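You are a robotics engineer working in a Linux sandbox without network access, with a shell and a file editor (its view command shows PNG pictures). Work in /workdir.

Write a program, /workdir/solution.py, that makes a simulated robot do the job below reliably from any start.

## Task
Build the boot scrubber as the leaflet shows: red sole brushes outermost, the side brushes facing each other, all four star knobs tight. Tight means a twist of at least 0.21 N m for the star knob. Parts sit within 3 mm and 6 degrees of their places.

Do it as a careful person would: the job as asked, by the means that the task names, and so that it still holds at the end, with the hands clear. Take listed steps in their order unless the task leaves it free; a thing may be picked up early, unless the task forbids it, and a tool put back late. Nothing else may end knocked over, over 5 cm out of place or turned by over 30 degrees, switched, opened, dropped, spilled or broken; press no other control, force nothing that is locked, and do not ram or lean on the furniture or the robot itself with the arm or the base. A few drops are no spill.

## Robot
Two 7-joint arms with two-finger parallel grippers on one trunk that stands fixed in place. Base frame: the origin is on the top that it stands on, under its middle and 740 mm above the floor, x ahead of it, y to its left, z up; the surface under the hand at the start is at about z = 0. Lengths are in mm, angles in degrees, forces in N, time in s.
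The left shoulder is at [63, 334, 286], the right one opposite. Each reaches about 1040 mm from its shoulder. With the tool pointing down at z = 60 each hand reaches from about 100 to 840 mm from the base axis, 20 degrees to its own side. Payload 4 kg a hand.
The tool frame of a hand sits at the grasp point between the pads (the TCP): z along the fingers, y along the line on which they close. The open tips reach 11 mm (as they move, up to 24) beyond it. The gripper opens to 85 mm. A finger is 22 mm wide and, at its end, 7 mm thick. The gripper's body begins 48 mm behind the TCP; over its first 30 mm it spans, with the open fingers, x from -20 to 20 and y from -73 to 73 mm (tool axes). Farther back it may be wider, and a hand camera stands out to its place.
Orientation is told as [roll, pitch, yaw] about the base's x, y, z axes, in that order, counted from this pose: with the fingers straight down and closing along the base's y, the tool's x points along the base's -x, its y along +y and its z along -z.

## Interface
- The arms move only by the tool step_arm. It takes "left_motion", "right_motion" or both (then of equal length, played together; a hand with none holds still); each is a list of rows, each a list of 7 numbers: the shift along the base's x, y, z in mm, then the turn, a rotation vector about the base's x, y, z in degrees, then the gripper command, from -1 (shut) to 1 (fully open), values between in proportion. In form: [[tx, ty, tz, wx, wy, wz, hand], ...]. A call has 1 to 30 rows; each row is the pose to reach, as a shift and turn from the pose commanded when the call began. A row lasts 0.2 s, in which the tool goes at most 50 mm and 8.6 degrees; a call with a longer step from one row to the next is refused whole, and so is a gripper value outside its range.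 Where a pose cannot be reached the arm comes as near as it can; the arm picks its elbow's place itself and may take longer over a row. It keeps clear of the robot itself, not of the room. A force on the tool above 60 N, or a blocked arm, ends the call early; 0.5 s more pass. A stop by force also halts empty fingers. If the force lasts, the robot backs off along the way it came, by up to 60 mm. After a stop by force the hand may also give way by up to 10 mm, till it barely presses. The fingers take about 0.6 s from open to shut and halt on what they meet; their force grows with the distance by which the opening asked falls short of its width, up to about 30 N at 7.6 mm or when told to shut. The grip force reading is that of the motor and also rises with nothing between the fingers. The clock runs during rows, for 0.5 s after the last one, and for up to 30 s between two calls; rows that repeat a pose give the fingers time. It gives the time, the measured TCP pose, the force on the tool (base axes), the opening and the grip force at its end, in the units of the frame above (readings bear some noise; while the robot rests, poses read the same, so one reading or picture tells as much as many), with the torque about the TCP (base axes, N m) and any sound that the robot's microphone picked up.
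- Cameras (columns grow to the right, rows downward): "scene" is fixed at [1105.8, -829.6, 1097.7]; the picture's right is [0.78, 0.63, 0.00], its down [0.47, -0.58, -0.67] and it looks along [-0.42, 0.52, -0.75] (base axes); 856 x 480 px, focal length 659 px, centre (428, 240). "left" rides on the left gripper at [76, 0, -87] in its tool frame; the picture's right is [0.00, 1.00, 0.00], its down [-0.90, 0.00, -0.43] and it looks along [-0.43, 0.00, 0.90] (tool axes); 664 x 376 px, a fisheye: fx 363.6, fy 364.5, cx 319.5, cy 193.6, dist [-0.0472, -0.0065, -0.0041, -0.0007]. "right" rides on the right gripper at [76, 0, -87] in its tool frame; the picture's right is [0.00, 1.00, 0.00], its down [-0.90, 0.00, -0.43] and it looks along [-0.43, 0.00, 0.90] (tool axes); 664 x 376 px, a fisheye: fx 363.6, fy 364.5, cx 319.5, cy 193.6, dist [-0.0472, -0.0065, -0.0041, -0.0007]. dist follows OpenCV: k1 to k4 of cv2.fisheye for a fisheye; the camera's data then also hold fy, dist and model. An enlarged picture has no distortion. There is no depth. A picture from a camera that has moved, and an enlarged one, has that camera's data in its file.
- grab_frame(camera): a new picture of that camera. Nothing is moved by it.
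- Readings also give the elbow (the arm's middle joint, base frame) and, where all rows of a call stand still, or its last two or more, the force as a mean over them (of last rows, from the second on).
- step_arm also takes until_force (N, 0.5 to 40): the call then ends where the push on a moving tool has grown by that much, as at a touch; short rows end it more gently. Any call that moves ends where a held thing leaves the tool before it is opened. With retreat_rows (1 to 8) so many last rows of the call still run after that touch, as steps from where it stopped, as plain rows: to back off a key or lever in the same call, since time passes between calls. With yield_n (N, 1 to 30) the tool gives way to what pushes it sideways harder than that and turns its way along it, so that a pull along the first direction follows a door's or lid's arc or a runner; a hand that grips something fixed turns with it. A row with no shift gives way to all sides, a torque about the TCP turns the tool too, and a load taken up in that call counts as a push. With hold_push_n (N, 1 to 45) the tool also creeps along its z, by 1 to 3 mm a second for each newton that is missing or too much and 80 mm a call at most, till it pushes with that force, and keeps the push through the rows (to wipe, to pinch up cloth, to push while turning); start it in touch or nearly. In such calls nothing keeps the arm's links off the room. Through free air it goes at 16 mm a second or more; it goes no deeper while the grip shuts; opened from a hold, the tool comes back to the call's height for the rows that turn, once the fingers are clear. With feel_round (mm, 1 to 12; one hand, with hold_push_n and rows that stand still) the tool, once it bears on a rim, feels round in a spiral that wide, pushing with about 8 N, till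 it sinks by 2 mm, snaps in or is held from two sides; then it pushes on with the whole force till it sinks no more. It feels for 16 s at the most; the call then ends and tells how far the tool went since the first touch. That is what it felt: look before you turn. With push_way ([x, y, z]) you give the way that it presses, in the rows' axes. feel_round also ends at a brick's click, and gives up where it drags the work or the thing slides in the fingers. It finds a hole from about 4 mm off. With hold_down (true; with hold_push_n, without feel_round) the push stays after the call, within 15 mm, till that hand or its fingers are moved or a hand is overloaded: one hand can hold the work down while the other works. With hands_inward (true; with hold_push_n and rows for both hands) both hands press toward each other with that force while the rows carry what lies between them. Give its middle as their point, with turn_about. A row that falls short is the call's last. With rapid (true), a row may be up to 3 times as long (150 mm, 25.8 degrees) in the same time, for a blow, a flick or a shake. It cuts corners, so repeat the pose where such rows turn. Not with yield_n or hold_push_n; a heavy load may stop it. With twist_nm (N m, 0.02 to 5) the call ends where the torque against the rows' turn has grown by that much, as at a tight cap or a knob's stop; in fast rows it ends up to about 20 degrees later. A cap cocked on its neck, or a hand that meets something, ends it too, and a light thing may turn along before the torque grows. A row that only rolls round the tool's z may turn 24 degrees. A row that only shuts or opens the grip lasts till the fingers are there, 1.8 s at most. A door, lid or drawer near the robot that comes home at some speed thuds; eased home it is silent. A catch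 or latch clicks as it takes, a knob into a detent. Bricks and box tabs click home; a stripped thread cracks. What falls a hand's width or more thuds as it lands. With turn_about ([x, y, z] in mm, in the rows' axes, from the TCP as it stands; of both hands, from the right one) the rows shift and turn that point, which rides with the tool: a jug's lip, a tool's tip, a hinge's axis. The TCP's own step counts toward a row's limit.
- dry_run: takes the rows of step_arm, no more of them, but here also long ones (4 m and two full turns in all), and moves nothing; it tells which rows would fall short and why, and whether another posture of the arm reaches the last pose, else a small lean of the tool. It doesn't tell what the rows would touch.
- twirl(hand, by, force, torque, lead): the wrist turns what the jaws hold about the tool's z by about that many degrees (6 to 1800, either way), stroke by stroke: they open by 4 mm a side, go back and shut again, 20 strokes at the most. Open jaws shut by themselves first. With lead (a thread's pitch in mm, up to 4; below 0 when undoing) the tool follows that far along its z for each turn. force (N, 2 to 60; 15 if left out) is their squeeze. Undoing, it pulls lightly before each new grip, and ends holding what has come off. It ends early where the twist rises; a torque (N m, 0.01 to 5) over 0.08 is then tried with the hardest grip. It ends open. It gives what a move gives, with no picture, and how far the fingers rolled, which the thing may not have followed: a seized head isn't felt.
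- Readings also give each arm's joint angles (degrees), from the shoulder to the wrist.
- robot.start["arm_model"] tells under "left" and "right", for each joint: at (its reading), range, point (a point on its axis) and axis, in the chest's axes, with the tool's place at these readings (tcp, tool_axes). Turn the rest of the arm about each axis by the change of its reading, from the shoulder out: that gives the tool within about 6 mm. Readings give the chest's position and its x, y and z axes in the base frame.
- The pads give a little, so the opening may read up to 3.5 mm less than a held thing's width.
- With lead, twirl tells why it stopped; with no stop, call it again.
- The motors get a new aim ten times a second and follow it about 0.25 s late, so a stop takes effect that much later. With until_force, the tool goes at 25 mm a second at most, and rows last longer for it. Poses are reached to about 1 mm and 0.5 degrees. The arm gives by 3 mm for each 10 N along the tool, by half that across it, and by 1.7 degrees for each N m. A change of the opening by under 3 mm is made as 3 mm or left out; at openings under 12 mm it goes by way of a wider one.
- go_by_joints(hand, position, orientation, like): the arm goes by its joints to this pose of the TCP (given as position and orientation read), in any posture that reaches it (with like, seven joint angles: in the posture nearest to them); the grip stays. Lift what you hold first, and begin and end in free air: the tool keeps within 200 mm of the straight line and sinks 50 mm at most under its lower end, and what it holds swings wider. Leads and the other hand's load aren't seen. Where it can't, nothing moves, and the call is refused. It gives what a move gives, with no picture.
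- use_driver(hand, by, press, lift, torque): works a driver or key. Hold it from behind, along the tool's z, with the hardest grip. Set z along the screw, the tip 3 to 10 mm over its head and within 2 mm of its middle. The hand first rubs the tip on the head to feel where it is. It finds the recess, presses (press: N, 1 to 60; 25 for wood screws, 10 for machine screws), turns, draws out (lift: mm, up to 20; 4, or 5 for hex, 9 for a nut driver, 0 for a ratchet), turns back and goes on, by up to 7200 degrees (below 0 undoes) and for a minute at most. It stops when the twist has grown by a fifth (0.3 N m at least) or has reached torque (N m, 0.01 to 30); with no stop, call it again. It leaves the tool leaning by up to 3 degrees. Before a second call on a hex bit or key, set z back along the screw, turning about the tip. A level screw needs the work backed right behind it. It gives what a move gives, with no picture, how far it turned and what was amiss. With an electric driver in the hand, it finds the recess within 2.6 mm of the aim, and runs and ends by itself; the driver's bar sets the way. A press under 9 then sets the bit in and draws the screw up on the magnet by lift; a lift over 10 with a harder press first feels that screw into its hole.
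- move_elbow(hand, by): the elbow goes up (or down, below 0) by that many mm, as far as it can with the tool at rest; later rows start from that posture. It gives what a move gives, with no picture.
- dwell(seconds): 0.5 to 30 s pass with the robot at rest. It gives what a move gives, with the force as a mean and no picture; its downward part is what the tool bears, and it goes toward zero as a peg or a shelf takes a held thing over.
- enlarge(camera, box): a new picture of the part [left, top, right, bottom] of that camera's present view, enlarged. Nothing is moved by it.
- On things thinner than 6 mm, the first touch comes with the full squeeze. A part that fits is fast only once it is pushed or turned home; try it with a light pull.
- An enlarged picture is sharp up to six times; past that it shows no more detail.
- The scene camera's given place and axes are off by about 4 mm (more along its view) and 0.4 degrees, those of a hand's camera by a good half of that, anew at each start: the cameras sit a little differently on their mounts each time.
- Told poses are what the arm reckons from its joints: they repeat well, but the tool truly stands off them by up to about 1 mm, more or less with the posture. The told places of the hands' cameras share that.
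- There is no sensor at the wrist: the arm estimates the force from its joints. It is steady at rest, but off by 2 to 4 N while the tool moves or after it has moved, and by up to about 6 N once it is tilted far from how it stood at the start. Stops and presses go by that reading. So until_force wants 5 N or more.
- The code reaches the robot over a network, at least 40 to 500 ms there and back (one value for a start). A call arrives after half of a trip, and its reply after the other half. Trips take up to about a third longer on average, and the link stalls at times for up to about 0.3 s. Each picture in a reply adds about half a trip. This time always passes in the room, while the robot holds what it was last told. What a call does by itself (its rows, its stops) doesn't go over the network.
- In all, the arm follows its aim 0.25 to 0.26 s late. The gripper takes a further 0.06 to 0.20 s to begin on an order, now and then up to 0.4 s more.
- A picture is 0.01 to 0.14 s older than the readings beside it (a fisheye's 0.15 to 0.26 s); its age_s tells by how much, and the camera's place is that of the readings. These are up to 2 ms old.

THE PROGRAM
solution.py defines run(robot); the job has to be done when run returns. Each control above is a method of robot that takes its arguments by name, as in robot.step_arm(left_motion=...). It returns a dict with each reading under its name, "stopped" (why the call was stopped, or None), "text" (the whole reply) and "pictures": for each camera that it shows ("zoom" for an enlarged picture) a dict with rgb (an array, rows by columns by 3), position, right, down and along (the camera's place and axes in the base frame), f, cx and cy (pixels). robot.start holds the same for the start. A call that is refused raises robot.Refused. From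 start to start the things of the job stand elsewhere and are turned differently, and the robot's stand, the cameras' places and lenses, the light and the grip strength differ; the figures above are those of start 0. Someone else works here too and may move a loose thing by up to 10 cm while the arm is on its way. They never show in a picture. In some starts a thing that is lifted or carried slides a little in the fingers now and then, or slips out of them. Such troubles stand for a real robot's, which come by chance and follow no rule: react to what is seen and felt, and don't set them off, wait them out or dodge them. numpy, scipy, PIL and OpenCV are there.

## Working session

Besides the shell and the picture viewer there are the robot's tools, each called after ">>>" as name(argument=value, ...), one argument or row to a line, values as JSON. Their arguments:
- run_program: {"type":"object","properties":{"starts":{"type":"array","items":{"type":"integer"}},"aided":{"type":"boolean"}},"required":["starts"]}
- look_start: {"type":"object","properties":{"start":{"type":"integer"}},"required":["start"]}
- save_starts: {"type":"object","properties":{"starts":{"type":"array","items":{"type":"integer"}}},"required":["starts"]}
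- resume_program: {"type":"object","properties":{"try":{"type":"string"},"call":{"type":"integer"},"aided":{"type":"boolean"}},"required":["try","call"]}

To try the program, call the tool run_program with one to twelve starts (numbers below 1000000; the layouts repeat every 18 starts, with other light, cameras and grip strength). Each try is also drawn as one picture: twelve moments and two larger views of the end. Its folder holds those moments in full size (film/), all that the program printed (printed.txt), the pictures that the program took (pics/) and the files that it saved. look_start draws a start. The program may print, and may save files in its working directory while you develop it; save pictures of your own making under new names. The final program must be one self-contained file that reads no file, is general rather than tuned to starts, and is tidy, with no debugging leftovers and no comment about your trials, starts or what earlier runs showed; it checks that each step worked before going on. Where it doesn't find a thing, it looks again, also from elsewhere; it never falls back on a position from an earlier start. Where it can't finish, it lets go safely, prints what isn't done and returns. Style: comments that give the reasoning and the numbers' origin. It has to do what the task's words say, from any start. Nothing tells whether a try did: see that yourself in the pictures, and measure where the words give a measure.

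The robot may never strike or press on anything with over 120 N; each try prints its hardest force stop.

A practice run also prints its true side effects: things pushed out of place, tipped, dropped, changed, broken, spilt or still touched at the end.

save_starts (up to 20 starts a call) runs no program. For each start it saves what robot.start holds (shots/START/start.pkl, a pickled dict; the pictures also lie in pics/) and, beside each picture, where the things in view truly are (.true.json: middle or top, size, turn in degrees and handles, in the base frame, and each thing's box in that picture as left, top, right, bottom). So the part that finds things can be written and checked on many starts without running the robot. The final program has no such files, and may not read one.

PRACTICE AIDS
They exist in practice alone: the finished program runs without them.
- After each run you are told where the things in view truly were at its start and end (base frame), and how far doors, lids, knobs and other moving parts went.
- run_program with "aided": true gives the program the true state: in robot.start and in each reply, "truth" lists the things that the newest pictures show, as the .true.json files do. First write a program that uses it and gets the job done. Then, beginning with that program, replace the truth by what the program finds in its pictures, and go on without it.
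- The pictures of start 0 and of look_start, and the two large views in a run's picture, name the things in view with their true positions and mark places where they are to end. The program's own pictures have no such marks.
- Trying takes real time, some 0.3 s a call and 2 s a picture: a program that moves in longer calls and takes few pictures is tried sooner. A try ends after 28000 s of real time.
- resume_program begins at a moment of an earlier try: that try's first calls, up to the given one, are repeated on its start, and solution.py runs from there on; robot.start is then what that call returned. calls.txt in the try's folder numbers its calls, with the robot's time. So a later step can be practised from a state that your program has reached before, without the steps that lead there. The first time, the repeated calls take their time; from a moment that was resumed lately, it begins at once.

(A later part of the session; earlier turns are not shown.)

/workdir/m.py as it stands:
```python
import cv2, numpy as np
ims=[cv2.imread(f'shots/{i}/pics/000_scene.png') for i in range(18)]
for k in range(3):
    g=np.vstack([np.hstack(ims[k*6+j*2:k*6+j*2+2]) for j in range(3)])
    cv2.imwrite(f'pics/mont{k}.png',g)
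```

```bash
cd /workdir; cat src/d_job.py | sed -n 420,760p
```

```text
            start = arm.aim
            arm.move(raised(start, 2), raised(way @ start, 2), way @ start, stride=4, until_force=15)
            arm.grip(grasp.opening)
            arm.rise()
            self.seen[kind].insert(0, way @ T)

    def watch(self, picture=None):
        """Measures how the load lies in the fingers; the pads leave it free in their plane only."""
        load = self.load
        arm, kind = load.arm, load.kind
        if abs(arm.opening - kind.width) > 3:
            raise Trouble(f'the {kind.name} has slipped from the fingers')
        picture = picture or arm.look()
        # The scraper's narrow top tells nothing of its depth, but any slide moves its end.
        blind = kind in (SCRAPER, KNOB)
        depth = 0.01 if blind else 4
        spread = (4, 4 if kind.round else 1, depth, 0.01, 0.01 if kind.round else depth, 3)
        guesses = [raised(load.pose, -drop) for drop in ((0,) if blind else (0, 6, 12))]
        T, quality = best_fit(picture, guesses, kind.edges, spread)
        if quality < 0.6 * kind.quality:
            raise Trouble(f"the {kind.name} isn't to be seen as it was taken")
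        load.held = inv(arm.pose) @ T
        slide = steps_of(inv(load.first) @ load.held)
        if np.abs(slide[[0, 1, 2, 4]]).max() > {SCRAPER: 1.2, KNOB: 2.0}.get(kind, 8.0):
            raise Trouble(f'the {kind.name} has slid in the fingers')

    def set_down(self, place):
        """Carries the load high and lowers it by feel, as it may hang lower than known."""
        arm, kind = self.load.arm, self.load.kind
        goal = self.tool_at(arm, place, kind, self.load.held)
        if goal is None:
            goal = place @ inv(self.load.held)
        arm.travel(raised(goal, 45), CARRY + 25, rest=2)
        arm.feel(raised(goal, -4), 4, 10)
        self.seen[kind].insert(0, place)
        self.berth = None
        self.let_go()

    def let_go(self):
        arm, kind = self.load.arm, self.load.kind
        arm.grip(kind.width + 5)  # next to a mounted sole brush there is room for no more
        self.load = None
        arm.rise()

    # ------------------------------------------------------------------------------ a fallen scraper

    def stood_up(self):
        """Stands up a scraper that has fallen over, and yields its pose.

        It can be taken only by its edges then, so it has to change hands: the right one lays it
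        on the sole bristles, the left one holds it upright, and the right one takes it by its
        faces and stands it on the floor where a brush lay.
        """
        left = self.arms[1]
        ledge = self.plate @ pose(0, 0, BRISTLE_TOP, 90)
        for T in islice(self.measured(FALLEN), 5):
            if apart(T, ledge) < 15 and abs(wrapped(heading(T) - heading(ledge), 180)) < 15:
                # 45 mm off its middle, the left fingers leave 18 mm of room for the right ones.
                yaw = self.yaws(left, FALLEN, T)[0]
                end = pose(*T[:2, 3], BRISTLE_TOP, yaw) @ pose(-45)
                if self.take(FALLEN, T, grasp_of(left, FALLEN, end, yaw, 0)):
                    self.hand_over()
                    yield from self.measured(SCRAPER)
            else:
                self.lay_on(ledge, T)

    def lay_on(self, ledge, T):
        """Takes it as near its middle as both fingers have room, or else makes that room. One that
        leans steeply rolls upright between the pads instead, and the next try finds it standing."""
        picture = self.look_down(T[:3, 3], 300)
        spots = [levelled(T @ pose(x)) for x in (0, -30, 30, -50, 50)]
        sides = [crowded_side(picture, spot) for spot in spots]
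        if all(sides):
            return self.drag(T, -sides[0])
        # Leaning from the table onto a tray, one finger would stop 5 mm too high for the other.
        if spots[0][2, 3] < FLOOR / 2 and abs(T[2, 1]) > np.sin(np.radians(5)):
            return self.drag(T, -np.sign(T[2, 1]))
        width = FALLEN.width * abs(T[2, 2]) + FALLEN.top * abs(T[2, 1])  # as seen from above
        if self.take(FALLEN, T, replace(self.edge_grasp(spots[sides.index(0)]), width=width)):
            self.load.held = self.load.held @ inv(T) @ levelled(T)  # let go, it tips flat by itself
            self.set_down(ledge)

    def edge_grasp(self, T):
        """The right hand's hold on it. Up to a lean of 10 degrees the pads bear on its edges with
        their whole width; near the shoulder, only a wide lean keeps the wrist far enough off."""
        right = self.arms[0]
        for yaw, lean in product(self.yaws(right, FALLEN, T), (10, LEAN, 40, 55)):
            grasp = grasp_of(right, FALLEN, T, yaw, lean)
            if right.reaches(grasp.pose, 10):
                return grasp
        raise Trouble('the fallen scraper bar is out of reach')

    def drag(self, T, side):
        """The shut tips press on its face and draw it aside by a little more than a finger needs."""
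        tips = replace(self.edge_grasp(T), point=apply(T, [0, -5 * side, FALLEN.top]), width=0)
        arm, way = tips.arm, pose(*T[:2, 1] * 18 * side)
        self.make_way(arm)
        arm.set_opening(0)
        arm.travel(raised(tips.pose, 20), rest=2)
        if arm.feel(raised(tips.pose, -10), 2, 8):
            arm.move(way @ arm.aim, stride=2, hold_push_n=8, push_way=[0, 0, -1])
        arm.rise()
        self.seen[FALLEN].insert(0, way @ T)

    def hand_over(self):
        """Between the arms, and so high that the level left gripper (73 mm each way) clears the
        studs. It rolls by 88 degrees only, since at 90 its pose would have no heading."""
        right, left = self.arms
        middle = pose(520, -60, 215)
        upright = raised(middle, -SCRAPER.top / 2)
        level = self.tool_at(left, middle @ pose(z=-FALLEN.top / 2), FALLEN, self.load.held)
        grasp = grasp_of(right, SCRAPER, upright, 180, LEAN)
        left.travel(level)
        left.go(middle @ pose(roll=-88) @ inv(middle) @ level, rest=2)
        try:
            self.close_on(SCRAPER, upright, grasp)
        except Trouble:
            right.grip(grasp.opening)
            right.go(raised(right.aim, 50), right.home)
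            raise
        floor = self.free_floor()
        self.load = Load(right, SCRAPER, floor, inv(right.pose) @ upright, inv(right.pose) @ upright)
        left.grip(FALLEN.width + 14)
        left.go(pose(y=60) @ left.aim)
        left.park()
        self.set_down(floor)

    # ------------------------------------------------------------------------------ mounting

    def over(self, seat, z, nudge=np.eye(4)):
        """The tool pose that holds the load over its seat, with its underside at z."""
        load = self.load
        place = raised(self.plate @ seat.pose @ nudge, z - seat.pose[2, 3])
        T = self.tool_at(load.arm, place, load.kind, load.held)
        if T is None:
            raise Trouble(f"the {load.kind.name}'s seat is out of reach")
        return T

    def sinks(self, seat, z, nudge, stride, force):
        """Lowers the load to z. A bar with one end on a pin turns in the pads at little force,
        so its higher end has to be down as well."""
        load = self.load
        load.arm.feel(self.over(seat, z, nudge), stride, force)
        if load.kind is not SLEEVE:  # a stud that comes through a sleeve hides its top
            self.watch()
        T = inv(self.plate) @ load.pose
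        return T[2, 3] + load.kind.high[0] * abs(T[2, 0]) < z + 3

    def bites(self, seat, nudge):
        """Starts the knob's thread under a light push, and tries it with a light pull."""
        arm = self.load.arm
        arm.feel(self.over(seat, seat.entry - 7, nudge), 2, 8)
        arm.press(8, 150, 15)
        height = arm.pose[2, 3]
        arm.move(raised(arm.aim, 11), stride=1.5, until_force=20)
        return arm.pose[2, 3] < height + 2.5

    def mount(self, seat):
        load = self.load
        arm, kind = load.arm, load.kind
        like = self.over(seat, seat.pose[2, 3])
        behind = 30 * pose(yaw=heading(like))[:3, 0]
        if kind.round:  # from the inner side, the stud's top stands out against the plate's rim
            point = apply(self.plate, [seat.pose[0, 3], seat.pose[1, 3] / 2, STUD_TOP]) + behind
        else:  # the far studs show on both sides of the load
            point = self.plate[:3, 3] - behind
        picture = self.look_at(arm, point, 200 if kind.round else 300, like)
        self.watch(picture)
        if not self.measure_plate(picture.behind(placed(load.pose, kind.boxes, 1.0))):
            raise Trouble("the plate isn't where it was")
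        arm.travel(self.over(seat, seat.entry + 18), rest=2)
        picture = arm.look()
        self.watch(picture)
        if kind is SCRAPER:  # its slots leave only 1 mm, so the plate is measured again from here
            self.measure_plate(picture.behind(placed(load.pose, kind.boxes, 1.0)))
        # A scraper that meets a slot's wall tilts unseen in the pads, so it gets one try a grasp.
        for nudge in islice(self.nudges, 1 if kind is SCRAPER else 7):
            arm.go(self.over(seat, seat.entry + 3, nudge), stride=4, rest=2, until_force=15)
            if kind is KNOB:
                is_in = self.bites(seat, nudge)
            else:
                is_in = self.sinks(seat, seat.entry - 7, nudge, 2, 8) \
                    and self.sinks(seat, seat.pose[2, 3] + seat.release, nudge, 4, 12)
            if is_in:
                return self.let_go()
            ends = load.kind.high[0] * abs(load.pose[2, 0])
            arm.go(raised(arm.aim, max(10, seat.entry + 5 + ends - load.pose[2, 3])), stride=4, rest=0)
        raise Trouble(f"the {kind.name} doesn't go in")

    def see_knob(self, seat):
        """The arm for a knob, and the knob's pose (None if it isn't on its stud). Seen aslant,
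        its height shows as a shift off the stud."""
        place = self.plate @ seat.pose
        arm = self.arms_by_distance(place[:3, 3])[0]
        arm.set_opening(FULL_OPEN)
        guesses = [raised(T, z) for z in (0, 4, 8) for T in turns_of(KNOB, place)]
        for aside in (0, -60, 60):
            upright = tool(0, 0, 0, 180 + arm.bearing(place) + aside * arm.side)
            picture = self.look_at(arm, apply(place, [0, 0, KNOB.top]), 150, upright)
            T, quality = best_fit(picture, guesses, KNOB.edges, (0.3, 0.3, 5, 0.01, 0.01, 3))
            if quality > 0.4 and looks_like(picture, KNOB, T):
                return arm, T
        return arm, None

    def twirl(self, arm, T, by, torque):
        """Turns the knob that stands at T. Returns the twist at which that ended, or 0."""
        grasp = grasp_of(arm, KNOB, T, 180 + arm.bearing(T), 0)
        arm.set_opening(grasp.opening)
        arm.go(raised(grasp.pose, 22), rest=2)
        if arm.feel(grasp.pose, 5, 10):
            raise Trouble('the fingers met something on the way to the star knob')
        why = arm.call('twirl', hand=arm.name, by=by, force=20, torque=torque,
                       lead=PITCH if by > 0 else -PITCH)['stopped'] or ''
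        arm.rise()
        if 'nothing' in why or arm.opening < KNOB.width:
            raise Trouble("the fingers didn't find the star knob")
        slip = re.search(r'slip, at about ([\d.]+) N m', why)
        return float(slip[1]) if slip else torque if 'torque asked for' in why else 0.0

    def tighten(self, seat):
        """The twist is only estimated from the joints. So a knob counts as tight once it is down
        on the brush, two twirls in a row have ended at the twist, and the last left its lobes
        where they were."""
        place = self.plate @ seat.pose
        sights, stops = [], 0
        for _ in range(12):  # a twirl gives about 900 degrees; 7 mm of thread take 2000
            arm, T = self.see_knob(seat)
            if T is None:
                raise Trouble("the star knob isn't to be seen on its stud")
            sights.append(T)
            gap, descent = T[2, 3] - place[2, 3], sights[0][2, 3] - T[2, 3]
            grip_at = raised(place, max(0.0, gap))
            if stops < 2 or abs(wrapped(heading(T) - heading(sights[-2]), KNOB.period)) > 5:
                stops = stops + 1 if self.twirl(arm, grip_at, 1800, TWIST) > 0.8 * TWIST else 0
            elif gap < 3.5 or descent > 4:  # half of the thread's 7 mm
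                return
            else:  # stuck high up, it is cross-threaded and has to go back a little
                self.twirl(arm, grip_at, -150, 2 * TWIST)
                stops = 0
        raise Trouble("the star knob doesn't get tight")

    def sits(self, seat):
        """Whether the part is seen in its seat, from above or else aslant. Its pins, slots or
        studs hold it to 1 mm, and off them it stands 10 mm high; the limit lies between. The
        edges round an empty seat may match half of the outline, but not the colours."""
        kind, place = seat.kind, self.plate @ seat.pose
        if kind is KNOB:
            return self.see_knob(seat)[1] is not None
        spread = (3, 3, 1 if kind.round else 5, 0.01, 0.01, 3)  # a small outline tells no height
        studs = placed(self.plate, STUD_BOXES, 1.0)
        for lean in (LEAN, 10):
            picture = self.look_down(apply(place, [0, 0, kind.top]), 150 if kind.round else 230, lean)
            T, quality = best_fit(picture.behind(studs), around(place), kind.edges, spread)
            off = np.abs(steps_of(inv(place) @ T)[:3]).max()
            if quality > 0.62 and off < 4.5 and looks_like(picture, kind, T):
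                return True
        return False

    # ------------------------------------------------------------------------------ the whole

    def free_hands(self):
        """A part still held goes to its berth, to be taken afresh, and both hands come up."""
        if self.load is not None:
            load = self.load
            load.arm.move(rest=3)  # fingers that lost their part take that long to shut
            if load.arm.opening > 2.5 and load.arm.command < -0.99:
                if load.pose[2, 3] < STUD_TOP:
                    load.arm.lift()
                load.arm.rise(stride=10)
                berths = [T for T in self.berths(load.kind, load.origin)
                          if self.tool_at(load.arm, T, load.kind, load.held) is not None]
                self.set_down(berths[0] if berths else load.origin)
            self.load = None
        for arm in self.arms:
            if arm.aim[2, 3] < CARRY - 5:
                arm.grip(arm.opening + 5)
                arm.rise()

    def install(self, seat):
        self.berth, self.nudges = None, cycle(NUDGES)
        for again in range(10):
            try:
                if again:  # whatever went wrong may have moved things
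                    self.free_hands()
                    self.seen.clear()
                    picture = self.look_at_plate(self.plate[:3, 3])
                    if not self.measure_plate(picture):
                        self.find_plate()
                    self.seen[seat.kind] = self.strays(picture, seat.kind)
                if not (again and self.sits(seat)):
                    self.fetch(seat)
                    self.mount(seat)
                    if seat.kind is not KNOB and not self.sits(seat):
                        raise Trouble(f"the {seat.kind.name} isn't seen in its seat")
                if seat.kind is KNOB:
                    self.tighten(seat)
                return
            except Trouble as trouble:
                print(f'Part {len(self.done) + 1} of {len(SEATS)}: {trouble}.')
        raise Trouble(f"the {seat.kind.name} couldn't be fitted")

    def prepare(self):
        for arm in self.arms:
            arm.unfold()
        for _ in range(3):
            self.find_plate()
            if all(self.calibrate(arm) for arm in self.arms):
                return
        raise Trouble("the views of the plate don't agree")

    def build(self):
        self.prepare()
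        for seat in SEATS:
            self.install(seat)
            self.done.append(seat)

    def leave(self):
        self.free_hands()
        for arm in self.arms:
            arm.park()


def succeeds(step):
    try:
        step()
    except Trouble as trouble:
        print(f'Stopped: {trouble}.')
        return False
    return True


def run(robot):
    job = Job(robot)
    built = succeeds(job.build)
    if not succeeds(job.leave):  # a hand that was held back has let go by now
        succeeds(job.leave)
    missing = ', '.join(seat.kind.name for seat in SEATS if seat not in job.done)
    print('The boot scrubber is built.' if built else f'Not done: {missing}.')
```

```bash
cd /workdir; cat g.sh; ls runs | tail -20; ls runs/051_start150; cut -c1-200 runs/051_start150/printed.txt | head -120
```

```text
#!/bin/sh
grep -E "${2:-DROP|TRY|inspect|take|crowded|drag|hand_over|!!|set_down|pull_clear|Error|File}" runs/$1/log.txt | sed -e 's/  */ /g; s/fallen scraper bar/F/g; s/scraper bar/S/g; s/ r-\?0.[0-4] p-\?0.[0-4]//g' | cut -c1-${4:-150} | head -${3:-50}
043_start148
044_start136
045_start102
046_start102
047_start102
048_start102
049_start149
049_start150
049_start151
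049_start152
049_start153
049_start154
049_start155
049_start157
049_start159
049_start161
049_start162
049_start164
050_start150
051_start150
calls.txt
dbg.pkl
film
film.png
log.txt
pics
printed.txt
solution.py
True
True
Part 6 of 18: the fingers shut to 4 mm, not on the fallen scraper bar.
Part 6 of 18: the scraper bar has slid in the fingers.
The boot scrubber is built.
done 6 calls 341 clock 1095.4 real 569 cpu 93
```

```bash
cd /workdir; sed -e 's/  */ /g' runs/051_start150/log.txt | cut -c1-230 | head -90
```

```text
 3 dwell r t 441.4 <588.6 -47.4 169.4 r0.1 p25.7 y-90.0> F [-1.1, -1.5, -1.8] [0.17, -0.04, -0.22] w 85.0 q7 91 el [324.0, -252.0, 604.1] sl 49 {'seconds': 1} 
 4 dwell l t 443.2 <420.0 470.1 299.8 r0.0 p-0.1 y-179.8> F [-0.9, -1.0, -0.9] [0.15, -0.13, -0.25] w 85.0 q7 28 el [152.1, 333.9, 695.9] sl 78 {'seconds': 1} 
>> calibrate [right] call 4
 5 step_ r t 445.0 <465.5 24.3 219.2 r-0.1 p4.8 y-90.0> err [0.5 0. 0.1] F [-0.7, -0.4, 1.1] [-0.22, -0.02, -0.01] w 85.0 q7 59 el [219.0, -162.9, 638.0] sl 57 
 6 step_ r t 446.4 <465.5 24.1 219.1 r-0.2 p4.9 y-90.0> err [ 0.5 -0.2 -0. ] F [-0.5, -0.4, 0.9] [-0.23, -0.01, -0.02] w 85.0 q7 59 el [219.9, -163.1, 638.1] sl 57 
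 fit_plate [pic7] -> [<467.6 -4.3 0.6 r0.1 p-0.1 y-4.4> 1.00 0.76] pic7 
 8 step_ r t 448.8 <577.6 -36.8 218.5 r0.2 p25.4 y-90.0> err [ 0.3 -0.8 -0.5] F [-2.2, -1.4, -0.5] [0.08, -0.18, -0.22] w 85.0 q7 87 el [298.9, -247.9, 623.0] sl 53 
 9 step_ r t 450.2 <576.3 -35.8 218.9 r0.2 p25.4 y-90.0> err [-1. 0.2 -0.1] F [-1.9, -1.5, -0.4] [0.03, -0.12, -0.13] w 85.0 q7 87 el [297.8, -247.8, 622.9] sl 53 
 fit_plate [pic10] -> [<468.2 -5.8 0.1 r-0.0 p-0.1 y-4.4> 0.94 0.97] pic10 
 11 step_ r t 453.6 <360.1 -35.6 218.8 r-0.1 p25.4 y-90.1> err [ 1.2 0.4 -0.2] F [-1.2, -1.0, 0.0] [-0.09, 0.09, -0.06] w 85.0 q7 84 el [145.9, -289.2, 696.1] sl 76 
 12 step_ r t 455.7 <359.2 -36.2 218.4 r-0.1 p25.4 y-90.1> err [ 0.3 -0.2 -0.6] F [-0.7, 0.1, -0.5] [-0.1, 0.01, -0.1] w 85.0 q7 84 el [145.9, -289.2, 696.1] sl 76 
 fit_plate [pic13] -> [<469.7 -5.6 0.8 r0.1 p-0.3 y-4.7> 0.97 0.97] pic13 
 14 step_ r t 459.5 <431.1 -99.6 219.7 r-0.5 p25.6 y-172.6> err [-0.7 0.4 0.7] F [-0.7, -0.8, 1.4] [0.05, 0.07, 0.08] w 85.0 q7 -27 el [74.9, -225.1, 693.0] sl 79 
 15 step_ r t 460.5 <437.7 -105.7 219.5 r-0.1 p25.2 y179.9> err [-0.8 0.1 0.5] F [-1.3, -0.6, -0.2] [-0.09, -0.03, -0.03] w 85.0 q7 -33 el [72.2, -202.8, 687.0] sl 77 
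 16 step_ r t 461.9 <438.5 -105.7 219.2 r-0.1 p25.3 y180.0> err [0. 0.1 0.2] F [-0.7, 0.1, 0.8] [-0.14, 0.11, 0.04] w 85.0 q7 -33 el [72.9, -202.2, 687.1] sl 77 
 fit_plate [pic17] -> [<466.7 -9.8 -0.7 r-0.2 p-0.1 y-4.5> 1.00 0.86] pic17 
 18 step_ r t 464.3 <435.7 94.0 218.3 r0.4 p25.7 y180.0> err [ 0.4 0.1 -0.7] F [-1.3, -3.4, 0.7] [0.39, -0.06, 0.11] w 85.0 q7 -46 el [69.0, -76.1, 620.9] sl 59 
 19 step_ r t 465.7 <435.3 93.2 218.7 r0.1 p25.7 y180.0> err [-0. -0.7 -0.3] F [-1.3, -3.2, 0.8] [0.34, -0.04, 0.1] w 85.0 q7 -46 el [69.0, -76.9, 621.9] sl 59 
 fit_plate [pic20] -> [<465.6 -5.7 0.0 r-0.0 p-0.1 y-4.5> 1.00 0.79] pic20 
 21 step_ r t 467.9 <510.3 -5.5 216.3 r-0.2 p-0.1 y-179.8> err [-0.7 0.4 0.5] F [-2.0, 1.1, -0.5] [-0.45, -0.04, -0.03] w 85.0 q7 -19 el [227.1, -115.1, 607.0] sl 52 
 22 step_ r t 469.3 <510.6 -6.0 216.2 r-0.1 p0.1 y-179.9> err [-0.4 -0.1 0.4] F [-2.0, 1.3, -0.5] [-0.43, -0.15, 0.01] w 85.0 q7 -19 el [227.1, -115.1, 607.0] sl 52 
 fit_plate [pic23] -> [<466.7 -6.7 -0.3 r-0.2 p-0.1 y-4.3> 0.74 0.89] pic23 
 24 step_ r t 472.9 <470.2 -46.8 215.4 r0.0 p-0.2 y97.4> err [ 0.4 0.5 -0.5] F [0.7, 0.5, 1.3] [-0.06, 0.32, 0.08] w 85.0 q7 -89 el [171.1, -89.0, 612.1] sl 60 
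 25 step_ r t 473.9 <465.9 -51.3 216.3 r0.1 p-0.3 y90.0> err [-0.2 -0.3 0.4] F [1.0, -0.5, 0.8] [-0.11, 0.3, -0.03] w 85.0 q7 -95 el [166.0, -86.9, 613.1] sl 60 
 26 step_ r t 475.3 <466.3 -51.4 216.0 r0.1 p-0.2 y90.1> err [ 0.2 -0.4 0.1] F [1.2, -0.1, 1.2] [-0.19, 0.26, 0.01] w 85.0 q7 -95 el [167.0, -86.9, 612.2] sl 60 
 fit_plate [pic27] -> [<465.7 -6.6 -0.6 r0.0 p0.1 y-4.4> 1.00 0.86] pic27 
 calibrate [right] -> True pic27 corr [-2.52 1.38 1.27 0.03 0.2 0.15] 
>> calibrate [left] call 27
 28 step_ r t 479.1 <424.5 -435.5 292.9 r-0.4 p0.3 y172.6> err [ 0.6 -0.4 -0.1] F [-0.7, 0.7, -0.9] [-0.32, 0.11, -0.24] w 85.0 q7 16 el [146.0, -319.9, 698.0] sl 79 
 29 step_ r t 480.1 <420.1 -469.4 299.7 r0.1 p-0.1 y180.0> err [ 0.1 0.6 -0.3] F [-0.6, -0.3, -0.9] [-0.25, 0.26, -0.03] w 85.0 q7 27 el [150.0, -334.1, 696.9] sl 78 
 30 step_ r t 481.1 <420.1 -469.4 299.8 r0.2 p0.0 y179.9> err [ 0.1 0.6 -0.2] F [-1.4, -0.4, -0.7] [-0.1, 0.07, -0.02] w 85.0 q7 27 el [150.0, -334.1, 696.9] sl 78 
 31 step_ l t 484.8 <458.6 41.3 231.0 r-0.2 p4.4 y103.9> err [-0.3 -0.1 -0.5] F [-1.2, -0.5, -1.3] [0.11, -0.15, -0.1] w 85.0 q7 43 el [218.0, 231.9, 662.9] sl 63 
 32 step_ l t 486.2 <466.4 -36.5 219.4 r0.1 p4.9 y89.7> err [0.5 0.1 0.3] F [-0.9, 0.0, -1.6] [-0.05, -0.03, -0.08] w 85.0 q7 49 el [252.0, 193.0, 634.2] sl 56 
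 33 step_ l t 488.3 <465.7 -36.6 219.3 r0.1 p4.9 y89.9> err [-0.2 -0. 0.2] F [-0.4, 0.0, -1.8] [-0.06, 0.12, -0.13] w 85.0 q7 49 el [252.0, 193.0, 634.2] sl 56 
 fit_plate [pic34] -> [<463.8 -5.8 0.7 r0.0 p0.0 y-4.4> 1.00 0.78] pic34 
 35 step_ l t 490.5 <353.7 24.7 219.1 r-0.2 p25.5 y90.2> err [-0.3 -0.4 0.1] F [-1.1, -0.3, -0.7] [0.0, 0.0, -0.2] w 85.0 q7 76 el [159.0, 308.8, 693.9] sl 76 
 36 step_ l t 491.9 <354.0 24.6 218.8 r0.1 p25.4 y90.2> err [ 0. -0.5 -0.2] F [-0.5, -0.5, -0.9] [0.04, 0.1, -0.19] w 85.0 q7 76 el [161.2, 309.0, 694.1] sl 76 
 fit_plate [pic37] -> [<464.0 -6.2 -0.3 r-0.0 p0.0 y-4.4> 1.00 0.97] pic37 
 38 step_ l t 494.7 <574.6 24.8 218.7 r0.2 p25.3 y90.2> err [ 0.5 0.1 -0.3] F [0.4, -0.9, -0.6] [0.04, 0.22, -0.27] w 85.0 q7 77 el [315.0, 284.9, 617.9] sl 52 
 39 step_ l t 496.1 <574.3 24.7 219.2 r0.1 p25.4 y90.2> err [0.2 0. 0.2] F [0.3, -0.9, -0.7] [0.01, 0.28, -0.28] w 85.0 q7 77 el [313.9, 285.1, 618.1] sl 52 
 fit_plate [pic40] -> [<464.2 -6.5 -0.2 r0.0 p-0.1 y-4.3> 1.00 0.97] pic40 
 41 step_ l t 499.8 <445.4 -95.5 219.0 r0.1 p25.9 y172.5> err [-0. 0.1 0. ] F [-0.2, -2.6, 0.0] [0.26, 0.02, 0.2] w 85.0 q7 -29 el [61.0, 69.9, 616.9] sl 60 
 42 step_ l t 500.8 <433.3 -105.9 218.9 r0.0 p25.6 y-179.8> err [-0.4 0.7 -0.1] F [0.2, -0.8, -0.3] [0.04, 0.08, -0.07] w 85.0 q7 -38 el [47.0, 50.2, 599.1] sl 58 
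 43 step_ l t 502.2 <433.6 -107.0 218.9 r0.0 p25.6 y-179.9> err [-0.1 -0.4 -0.1] F [-0.3, -1.2, -0.3] [0.08, 0.04, -0.08] w 85.0 q7 -38 el [47.1, 49.0, 598.8] sl 58 
 fit_plate [pic44] -> [<464.4 -5.9 -0.0 r0.0 p0.0 y-4.3> 1.00 0.87] pic44 
 45 step_ l t 505.0 <432.7 93.6 219.1 r0.0 p25.5 y179.6> err [-0.7 -0.1 0.1] F [-1.6, -1.2, -0.3] [-0.01, -0.1, -0.03] w 85.0 q7 -25 el [54.0, 175.0, 677.2] sl 77 
 46 step_ l t 506.4 <433.7 94.1 219.2 r-0.1 p25.5 y179.6> err [0.3 0.4 0.2] F [-1.1, -1.3, -0.4] [0.08, 0.05, -0.13] w 85.0 q7 -25 el [54.9, 173.9, 677.0] sl 77 
 fit_plate [pic47] -> [<464.7 -6.1 -0.4 r0.2 p0.0 y-4.3> 1.00 0.78] pic47 
 48 step_ l t 508.8 <509.1 -6.3 215.5 r-0.1 p0.0 y179.9> err [-0.2 -0. -0.3] F [-0.3, -1.6, -0.6] [0.23, -0.06, -0.18] w 85.0 q7 -19 el [223.1, 98.9, 598.0] sl 51 
 49 step_ l t 510.2 <509.3 -6.1 215.9 r0.0 p0.1 y179.9> err [-0. 0.2 0.1] F [-0.4, -1.5, -0.8] [0.21, -0.07, -0.18] w 85.0 q7 -19 el [223.1, 100.1, 597.9] sl 51 
 fit_plate [pic50] -> [<463.9 -5.9 0.1 r0.2 p0.1 y-4.4> 0.69 0.91] pic50 
 51 step_ l t 513.9 <468.7 35.0 215.9 r0.2 p0.1 y-97.5> err [0.7 0.2 0. ] F [-0.8, -0.6, -0.9] [0.15, -0.14, -0.15] w 85.0 q7 -89 el [166.8, 77.2, 605.1] sl 59 
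 52 step_ l t 514.9 <464.1 38.4 215.7 r-0.1 p-0.2 y-89.9> err [-0.2 -0.2 -0.2] F [-0.6, -1.2, -1.5] [0.31, 0.06, -0.15] w 85.0 q7 -94 el [162.2, 71.0, 602.0] sl 60 
 53 step_ l t 516.2 <464.4 38.5 216.0 r-0.1 p-0.1 y-90.0> err [ 0.1 -0.1 0.1] F [-0.9, -1.6, -1.3] [0.29, 0.02, -0.15] w 85.0 q7 -94 el [162.0, 71.0, 601.0] sl 59 
 fit_plate [pic54] -> [<463.8 -6.2 -0.1 r0.0 p0.1 y-4.4> 0.98 0.77] pic54 
 calibrate [left] -> True pic54 corr [-0.24 -0.98 0.31 -0.11 -0.03 -0.06] 
>> install [scraper bar#5] call 54
>> fetch [scraper bar#5] call 54
 55 step_ l t 520.6 <423.9 433.7 293.1 r0.1 p0.1 y-172.5> err [ 0.2 -0.3 0.1] F [-1.3, -0.5, -0.2] [0.07, -0.08, -0.14] w 85.0 q7 17 el [150.0, 313.9, 697.2] sl 79 
 56 step_ l t 521.6 <420.3 469.7 299.7 r0.2 p0.1 y-179.8> err [ 0.3 -0.3 -0.3] F [-0.9, -1.0, -1.4] [0.31, -0.22, -0.09] w 85.0 q7 29 el [154.1, 330.1, 696.0] sl 78 
 57 step_ l t 523.4 <419.7 470.1 299.7 r-0.1 p-0.2 y-179.8> err [-0.3 0.1 -0.3] F [-1.2, -0.9, -1.4] [0.13, -0.2, -0.08] w 85.0 q7 28 el [154.9, 329.1, 696.0] sl 78 
 58 step_ r t 526.4 <434.2 -401.3 307.0 r0.0 p19.0 y-113.9> err [ 0.7 -0.1 0.4] F [-0.7, -2.2, 1.2] [0.09, -0.05, 0.01] w 85.0 q7 102 el [133.0, -347.9, 700.1] sl 79 
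 59 step_ r t 528.0 <437.9 -376.2 308.5 r0.1 p25.6 y-90.2> err [-0.6 0. -0.5] F [-1.1, -2.3, -0.3] [0.25, -0.03, 0.0] w 85.0 q7 124 el [177.0, -364.0, 689.1] sl 73 
 60 step_ r t 529.4 <438.6 -376.5 308.9 r0.1 p25.6 y-89.8> err [ 0.1 -0.3 -0.1] F [-0.3, -1.2, -1.3] [0.04, 0.16, -0.16] w 85.0 q7 124 el [178.0, -365.2, 688.0] sl 73 
 loose [pic61 spacer sleeve 5.00] -> [<543.5 -435.7 5.0 r0.0 p0.0 y-0.0> <473.7 -440.0 5.0 r0.0 p0.0 y-0.0> <404.0 -444.3 5.0 r0.0 p0.0 y0.0>] pic61 
 heaped [pic61 scraper bar] -> [] pic61 
 62 step_ r t 537.6 <425.3 -445.0 302.2 r-0.2 p6.9 y-156.2> err [ 0.4 0. -0.2] F [-0.8, 0.6, 0.9] [-0.28, 0.17, 0.0] w 85.0 q7 51 el [118.1, -337.9, 703.0] sl 82 
 63 step_ r t 539.2 <419.7 -470.2 300.1 r-0.1 p-0.2 y179.8> err [-0.3 -0.2 0.1] F [-0.8, 0.6, -0.6] [-0.25, 0.05, 0.01] w 85.0 q7 27 el [150.2, -337.2, 697.2] sl 78 
 64 step_ r t 540.2 <419.8 -470.1 300.3 r0.0 p-0.1 y179.9> err [-0.2 -0.1 0.3] F [-0.8, 0.6, -0.5] [-0.25, 0.06, 0.0] w 85.0 q7 27 el [149.0, -336.8, 697.0] sl 78 
 65 step_ l t 543.2 <471.9 392.3 307.0 r-0.3 p18.8 y113.7> err [0.6 0.3 0.4] F [-0.5, -0.5, -1.3] [-0.11, 0.01, -0.11] w 85.0 q7 99 el [162.9, 349.1, 693.1] sl 76 
 66 step_ l t 544.8 <490.4 363.7 309.6 r-0.2 p25.5 y89.7> err [0.4 0.1 0.6] F [-0.8, -0.9, -0.8] [-0.02, -0.01, -0.22] w 85.0 q7 120 el [217.0, 369.1, 674.0] sl 67 
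 67 step_ l t 546.2 <490.2 363.9 309.5 r-0.2 p25.5 y89.9> err [0.2 0.3 0.5] F [-0.8, -0.9, -0.9] [-0.02, -0.02, -0.23] w 85.0 q7 120 el [216.0, 369.0, 675.0] sl 67 
 loose [pic68 side brush 5.00] -> [<499.5 266.9 4.5 r0.0 p0.2 y88.2> <399.4 269.9 4.3 r0.0 p0.4 y88.4>] pic68 
 loose [pic68 star knob 5.00] -> [<467.3 426.0 5.0 r0.0 p0.0 y23.7> <537.3 423.9 5.0 r0.0 p0.0 y23.7> <397.1 428.1 5.0 r0.0 p0.0 y23.0> <607.3 421.8 5.0 r0.0 p0.0 y23.0>] pic68 
 loose [pic68 clamp bar 13] -> [<558.4 265.2 12.5 r0.0 p0.1 y88.2> <612.5 263.6 12.3 r0.0 p0.2 y88.1>] pic68 
 heaped [pic68 scraper bar] -> [] pic68 
 69 step_ l t 554.0 <439.0 441.6 301.7 r-0.2 p6.8 y156.3> err [ 0.3 -0. -0.7] F [-0.1, -0.9, 0.2] [0.09, 0.09, -0.18] w 85.0 q7 50 el [129.8, 334.9, 700.8] sl 80 
 70 step_ l t 555.6 <419.7 470.0 300.2 r0.3 p0.0 y180.0> err [-0.3 0. 0.2] F [-1.0, -1.3, -1.0] [0.1, -0.16, -0.09] w 85.0 q7 29 el [154.0, 330.0, 695.9] sl 78 
 71 step_ l t 556.6 <419.9 470.1 300.2 r0.2 p0.1 y179.9> err [-0.1 0.1 0.2] F [-0.7, -1.0, -0.8] [0.03, -0.08, -0.08] w 85.0 q7 29 el [154.0, 330.0, 695.9] sl 78 
 72 step_ r t 559.7 <452.4 -152.0 306.1 r-0.1 p18.6 y-113.8> err [ 0.1 0.6 -0.6] F [0.5, -1.9, 0.2] [0.09, 0.16, 0.11] w 85.0 q7 59 el [125.0, -316.8, 701.1] sl 80 
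 73 step_ r t 561.4 <464.5 -37.0 309.2 r0.1 p25.3 y-89.8> err [0.4 0.2 0.2] F [-0.3, -1.0, -2.2] [0.05, 0.12, 0.03] w 85.0 q7 77 el [189.0, -287.0, 683.9] sl 71 
 74 step_ r t 562.8 <464.4 -37.0 309.4 r0.1 p25.4 y-89.9> err [0.3 0.2 0.4] F [-0.5, -1.0, -2.1] [0.04, 0.09, 0.01] w 85.0 q7 77 el [188.1, -287.9, 683.9] sl 71 
 loose [pic75 clamp bar 13] -> [<616.8 263.4 11.6 r0.0 p0.4 y87.8>] pic75 
 heaped [pic75 scraper bar] -> [] pic75 
 76 step_ r t 571.6 <433.8 -441.7 309.3 r-0.1 p25.6 y-90.0> err [0.4 0.4 0.3] F [0.3, 0.9, -0.2] [-0.25, 0.28, 0.01] w 85.0 q7 131 el [195.0, -393.2, 679.1] sl 69 
 77 step_ r t 572.8 <427.3 -516.0 309.3 r-0.1 p25.7 y-90.0> err [-0.5 -0.2 0.3] F [-0.5, 0.7, -0.2] [-0.29, 0.06, -0.03] w 85.0 q7 138 el [216.0, -430.0, 663.0] sl 64 
 78 step_ r t 574.2 <427.7 -515.1 309.2 r-0.1 p25.6 y-90.0> err [-0.1 0.7 0.2] F [-1.0, 0.2, 0.7] [-0.26, 0.03, -0.11] w 85.0 q7 138 el [216.0, -429.1, 664.0] sl 64 
 loose [pic79 spacer sleeve 5.00] -> [<613.6 -431.6 5.0 r0.0 p0.0 y-0.0> <543.6 -436.1 5.0 r0.0 p0.0 y-0.0> <473.7 -440.6 5.0 r0.0 p0.0 y-0.0> <404.0 -445.1 5.0 r0.0 p0.0 y-0.0>] pic79 
 heaped [pic79 scraper bar] -> [] pic79 
 80 step_ r t 582.9 <422.2 -482.8 301.9 r0.1 p6.9 y-156.3> err [ 0.1 -0.7 -0.5] F [-1.1, -1.5, 0.0] [0.13, 0.11, -0.15] w 85.0 q7 57 el [128.0, -345.0, 701.0] sl 80 
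```

```bash
cd /workdir; cat dev/m.py; cat dev/seq.py; ls runs/051_start150/pics | sed -n 100,230p | tr '\n' ' '
```

```text
import sys,cv2,glob,numpy as np
d=sys.argv[1];ims=[]
for n in sys.argv[4:]:
    im=cv2.imread(glob.glob(f'/workdir/runs/{d}/pics/{int(n):03d}_zoom.png')[0]);s=float(sys.argv[3]);im=cv2.resize(im,None,fx=s,fy=s,interpolation=cv2.INTER_AREA);cv2.putText(im,n,(5,22),0,.8,(0,255,255),2);ims.append(im)
c=int(sys.argv[2])
while len(ims)%c: ims.append(0*ims[0])
cv2.imwrite('/workdir/pics/a.png',np.vstack([np.hstack(ims[j:j+c]) for j in range(0,len(ims),c)]))
exec(open('/workdir/dev/off.py').read())
files=sorted(glob.glob(f'/workdir/runs/{sys.argv[1]}/pics/*zoom.png'),key=lambda f:int(os.path.basename(f).split('_')[0]))
for f in files:
    n=int(os.path.basename(f).split('_')[0])
    if int(sys.argv[2])<n<int(sys.argv[3]):
        s=load(f);h=told_camera(s)@inv(CAMERA);print(n,'(%d,%d,%d y%d l%d)'%(*h[:3,3],heading(h),slant(h)),end='; ')
print()
562_zoom.png 570_zoom.json 570_zoom.png 588_zoom.json 588_zoom.png 591_zoom.json 591_zoom.png 594_zoom.json 594_zoom.png 598_zoom.json 598_zoom.png 601_zoom.json 601_zoom.png 613_zoom.json 613_zoom.png 620_zoom.json 620_zoom.png 623_zoom.json 623_zoom.png 630_zoom.json 630_zoom.png 633_zoom.json 633_zoom.png 636_zoom.json 636_zoom.png 639_zoom.json 639_zoom.png 644_zoom.json 644_zoom.png 647_zoom.json 647_zoom.png 650_zoom.json 650_zoom.png 652_zoom.json 652_zoom.png 661_zoom.json 661_zoom.png 
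```

```bash
cd /workdir; sed -e 's/  */ /g; s/fallen scraper bar/F/g; s/err \[[^]]*\]//; s/q7.*sl [0-9]*//' runs/051_start150/log.txt | awk '/ 108 step/{f=1} / 226 step/{f=0} f' | grep -vE "heaped|spacer|star knob|clamp|side brush" | cut -c1-200 | awk 'NR<=45 || /drag|lay_on|inspect|take|!!|hold_push/'; grep "spacer" runs/051_start150/log.txt | sed -e 's/  */ /g; s/ r0.0 p0.0 y-\?0.0//g' | cut -c1-170; python3 dev/seq.py 051_start150 370 520
```

```text
 108 step_ r t 651.5 <300.0 -334.4 161.6 r0.1 p25.4 y-90.1>  F [0.5, -0.7, 0.9] [-0.12, 0.31, -0.05] w 85.0  
 109 step_ r t 652.9 <300.4 -333.9 133.0 r-0.1 p25.4 y-90.0>  F [-0.9, -0.4, 1.3] [-0.28, 0.05, 0.04] w 85.0  
 loose [pic110 F 8.89] -> [<299.7 -303.6 6.9 r-17.5 p0.6 y92.0>] pic110 
 inspect [F <301.9 -303.4 8.9 r-17.3 p0.0 y92.2>] -> <299.7 -303.6 6.9 r-17.5 p0.6 y92.0> pic110 
 111 step_ r t 655.2 <299.2 -334.4 195.7 r0.0 p25.3 y-90.1>  F [-1.4, 0.1, 0.0] [-0.2, -0.06, -0.09] w 85.0  
 112 step_ r t 656.6 <300.0 -333.6 195.8 r-0.1 p25.4 y-90.0>  F [-1.5, -0.9, -0.4] [-0.18, -0.08, -0.1] w 85.0  
 edge_grasp [<299.7 -303.6 6.9 r-17.5 p0.6 y92.0>] -> G(r [ 299.4 -303.6 7.8] y272 l40 w44/58) pic113 
 114 step_ r t 658.5 <304.0 -318.9 162.4 r0.1 p40.0 y-87.8>  F [-2.7, -1.6, 0.0] [-0.03, -0.21, -0.18] w 0.0  
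 115 step_ r t 660.2 <303.6 -318.9 58.4 r0.0 p40.1 y-87.8>  F [-3.3, 1.1, 0.7] [-0.38, -0.23, -0.28] w 0.0  
 116 step_ r t 663.8 <303.6 -318.7 38.6 r0.0 p40.1 y-87.9>  F [-2.0, -1.7, 0.9] [-0.01, -0.08, -0.12] w 0.0  {'until_force': 8} ["stopped in row 14 (right hand): the force on the tool changed by as mu
 117 step_ r t 666.6 <286.3 -319.0 28.6 r0.1 p40.2 y-87.8>  F [-0.3, -2.5, 5.8] [0.24, -0.08, 0.09] w 0.0  {'hold_push_n': 8, 'push_way': [0, 0, -1]} 
 118 step_ r t 668.8 <286.3 -319.4 150.1 r0.1 p39.9 y-87.8>  F [-0.9, -1.1, -3.0] [0.28, 0.01, -0.08] w 0.0  
 119 step_ r t 669.7 <286.7 -319.4 161.1 r0.1 p40.0 y-87.9>  F [-1.1, -0.7, -2.0] [0.11, 0.01, -0.07] w 0.0  
 drag [<299.7 -303.6 6.9 r-17.5 p0.6 y92.0> 1.00] -> None pic113 
 lay_on [<464.2 -6.3 47.0 r0.0 p0.0 y85.7> <299.7 -303.6 6.9 r-17.5 p0.6 y92.0>] -> None pic113 
 120 step_ r t 672.0 <286.2 -335.4 161.7 r-0.2 p25.9 y-89.7>  F [-0.9, -1.9, 0.9] [0.0, 0.07, -0.1] w 85.0  
 121 step_ r t 673.3 <286.3 -335.0 130.5 r-0.2 p25.6 y-89.9>  F [-0.1, -0.7, 1.8] [-0.19, 0.03, 0.06] w 85.0  
 loose [pic122 F 6.87] -> [<289.1 -303.9 -1.0 r0.2 p1.3 y93.5>] pic122 
 inspect [F <282.6 -304.2 6.9 r-17.5 p0.6 y92.0>] -> <289.1 -304.2 -0.0 r0.0 p0.0 y93.5> pic122 
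 123 step_ r t 675.6 <289.1 -334.5 188.8 r-0.1 p25.4 y-90.0>  F [-1.3, -1.8, -1.1] [0.16, 0.07, -0.18] w 85.0  
 124 step_ r t 677.0 <289.2 -334.9 189.2 r-0.1 p25.6 y-89.9>  F [-0.9, -1.1, -0.9] [0.06, 0.08, -0.19] w 85.0  
 edge_grasp [<289.1 -304.2 -0.0 r0.0 p0.0 y93.5>] -> G(r [ 289.1 -304.2 1.5] y273 l40 w44/58) pic125 
 126 step_ r t 678.8 <290.0 -318.4 161.2 r-0.2 p40.2 y-86.8>  F [-1.6, 0.2, -0.3] [-0.21, -0.09, -0.11] w 58.4  
 127 step_ r t 680.6 <290.0 -318.1 45.0 r-0.1 p40.1 y-86.8>  F [-3.0, -1.4, -1.0] [0.12, -0.1, -0.27] w 58.4  
 129 step_ r t 682.9 <289.4 -318.5 25.3 r-0.2 p40.1 y-86.8>  F [-0.7, -1.5, 2.6] [-0.23, 0.09, -0.15] w 58.4  {'until_force': 10} 
 130 step_ r t 684.9 <290.5 -319.2 28.6 r0.2 p40.3 y-86.5>  F [2.2, -0.7, 9.9] [-0.02, -0.12, -0.3] w 3.8  
 !! take the fingers shut to 4 mm, not on the F
 131 step_ r t 686.5 <290.6 -319.4 28.8 r0.2 p40.2 y-86.5>  F [-2.0, -0.4, 0.2] [0.0, 0.0, -0.26] w 8.0  
 132 step_ r t 688.8 <288.7 -318.9 162.2 r-0.1 p39.8 y-86.7>  F [-1.6, -1.2, -1.4] [0.1, -0.17, -0.18] w 8.0  
 133 step_ r t 691.5 <464.3 -36.9 269.0 r-0.1 p25.5 y-89.9>  F [-0.3, -2.9, -0.6] [0.24, 0.06, -0.09] w 85.0  
 134 step_ r t 692.9 <464.2 -37.1 268.9 r-0.0 p25.6 y-89.9>  F [-0.4, -1.5, -0.8] [0.01, 0.09, -0.12] w 85.0  
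 fit_plate [pic135] -> [<466.5 -6.3 -0.2 r0.0 p-0.0 y-4.6> 1.00 0.72] pic135 
 measure_plate [pic135] -> True pic135 plate <466.5 -6.3 -0.2 r0.0 p-0.0 y-4.6> 
 strays [pic135 scraper bar] -> [] pic135 
 136 step_ r t 697.5 <431.8 -354.8 292.1 r0.1 p6.8 y-156.0>  F [-1.1, 0.2, 0.0] [-0.03, 0.05, -0.02] w 85.0  
 137 step_ r t 699.3 <419.5 -470.3 299.6 r-0.1 p0.0 y-179.8>  F [-0.8, -0.8, -0.9] [-0.1, 0.04, -0.07] w 85.0  
 138 step_ r t 700.3 <420.3 -470.7 299.9 r0.0 p0.0 y179.8>  F [-1.0, -0.2, -0.6] [-0.09, -0.03, -0.13] w 85.0  
 139 step_ l t 703.4 <363.6 150.4 205.9 r-0.2 p18.6 y113.6>  F [1.2, -0.2, -0.8] [-0.13, 0.16, -0.24] w 85.0  
 140 step_ l t 705.0 <343.4 33.2 171.4 r-0.1 p25.1 y89.8>  F [-0.5, -1.2, -0.9] [0.08, 0.16, -0.18] w 85.0  
 141 step_ l t 706.4 <344.3 34.7 171.7 r-0.1 p25.2 y90.0>  F [0.0, -0.7, -1.7] [-0.04, 0.21, -0.08] w 85.0  
 143 step_ l t 708.3 <344.2 1.8 175.8 r-0.0 p10.0 y90.0>  F [0.6, -0.6, -0.7] [-0.03, 0.3, -0.16] w 85.0  
 144 step_ l t 709.7 <343.4 1.3 175.7 r-0.1 p10.1 y89.9>  F [0.3, -0.7, -0.9] [-0.01, 0.27, -0.19] w 85.0  
 sits [scraper bar#5] -> False pic145 [[ 2.56 -1.2 -0.57 0. 0. -1.87] 0.17]
>> fetch [scraper bar#5] call 145
 146 step_ l t 713.3 <407.6 399.4 281.0 r0.1 p1.7 y166.3>  F [-1.3, -1.7, -0.5] [0.32, -0.16, -0.11] w 85.0  
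 inspect [F <265.4 -302.5 -0.4 r-0.8 p-0.1 y94.2>] -> <264.0 -303.1 -0.0 r-0.0 p0.0 y94.3> pic201 
 208 step_ r t 855.6 <253.4 -319.1 28.6 r0.4 p40.2 y-85.5>  F [3.0, -0.2, 8.4] [0.28, 0.01, -0.2] w 0.0  {'hold_push_n': 8, 'push_way': [0, 0, -1]} 
 drag [<264.0 -303.1 -0.0 r-0.0 p0.0 y94.3> 1] -> None pic204 
 lay_on [<466.5 -6.3 46.8 r-0.0 p-0.0 y85.4> <264.0 -303.1 -0.0 r-0.0 p0.0 y94.3>] -> None pic204 
 inspect [F <246.0 -304.5 -0.0 r-0.0 p0.0 y94.3>] -> <247.3 -303.8 -0.0 r-0.0 p0.0 y95.8> pic213 
 take [F <247.3 -303.8 -0.0 r-0.0 p0.0 y95.8> G(r [ 247.3 -303.8 1.5] y276 l40 w44/58)] -> True pic222 
 loose [pic61 spacer sleeve 5.00] -> [<543.5 -435.7 5.0> <473.7 -440.0 5.0> <404.0 -444.3 5.0>] pic61 
 loose [pic79 spacer sleeve 5.00] -> [<613.6 -431.6 5.0> <543.6 -436.1 5.0> <473.7 -440.6 5.0> <404.0 -445.1 5.0>] pic79 
 loose [pic93 spacer sleeve 5.00] -> [<403.7 -444.5 5.0>] pic93 
 loose [pic107 spacer sleeve 5.00] -> [<543.4 -435.3 5.0> <473.6 -439.6 5.0> <403.8 -444.0 5.0>] pic107 
 loose [pic152 spacer sleeve 5.00] -> [<449.4 -439.0 5.0> <519.1 -434.8 5.0> <379.5 -443.3 5.0>] pic152 
 loose [pic170 spacer sleeve 5.00] -> [<449.4 -439.5 5.0> <519.1 -435.1 5.0> <589.3 -430.7 5.0> <379.5 -443.9 5.0>] pic170 
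 loose [pic184 spacer sleeve 5.00] -> [<379.0 -443.8 5.0>] pic184 
 loose [pic198 spacer sleeve 5.00] -> [<448.9 -439.0 5.0> <518.7 -434.7 5.0> <379.1 -443.3 5.0>] pic198 
 loose [pic308 spacer sleeve 5.00] -> [<519.0 -434.5 5.0> <449.3 -438.8 5.0> <379.4 -443.1 5.0>] pic308 
371 (438,-376,309 y270 l25); 378 (490,364,309 y90 l25); 386 (464,-37,309 y270 l25); 390 (427,-515,309 y270 l25); 398 (500,503,309 y90 l25); 405 (291,-324,308 y270 l25); 413 (337,334,308 y90 l25); 420 (438,-376,308 y269 l25); 424 (300,-333,133 y270 l25); 427 (299,-333,195 y270 l25); 436 (286,-334,130 y270 l25); 439 (289,-334,189 y270 l25); 442 (289,-318,45 y273 l40); 450 (464,-37,268 y270 l25); 457 (344,35,171 y90 l25); 460 (343,1,175 y89 l10); 467 (439,-376,308 y269 l25); 475 (493,363,308 y90 l25); 482 (466,-36,309 y270 l25); 486 (428,-516,308 y270 l25); 494 (504,502,308 y89 l25); 501 (293,-324,308 y269 l25); 508 (340,335,308 y90 l25); 516 (438,-375,309 y269 l25); 519 (290,-333,123 y270 l25); 
```

```bash
cd /workdir; python3 dev/m.py 051_start150 2 0.7 427 439 442 519
```

```text
(no output)
```

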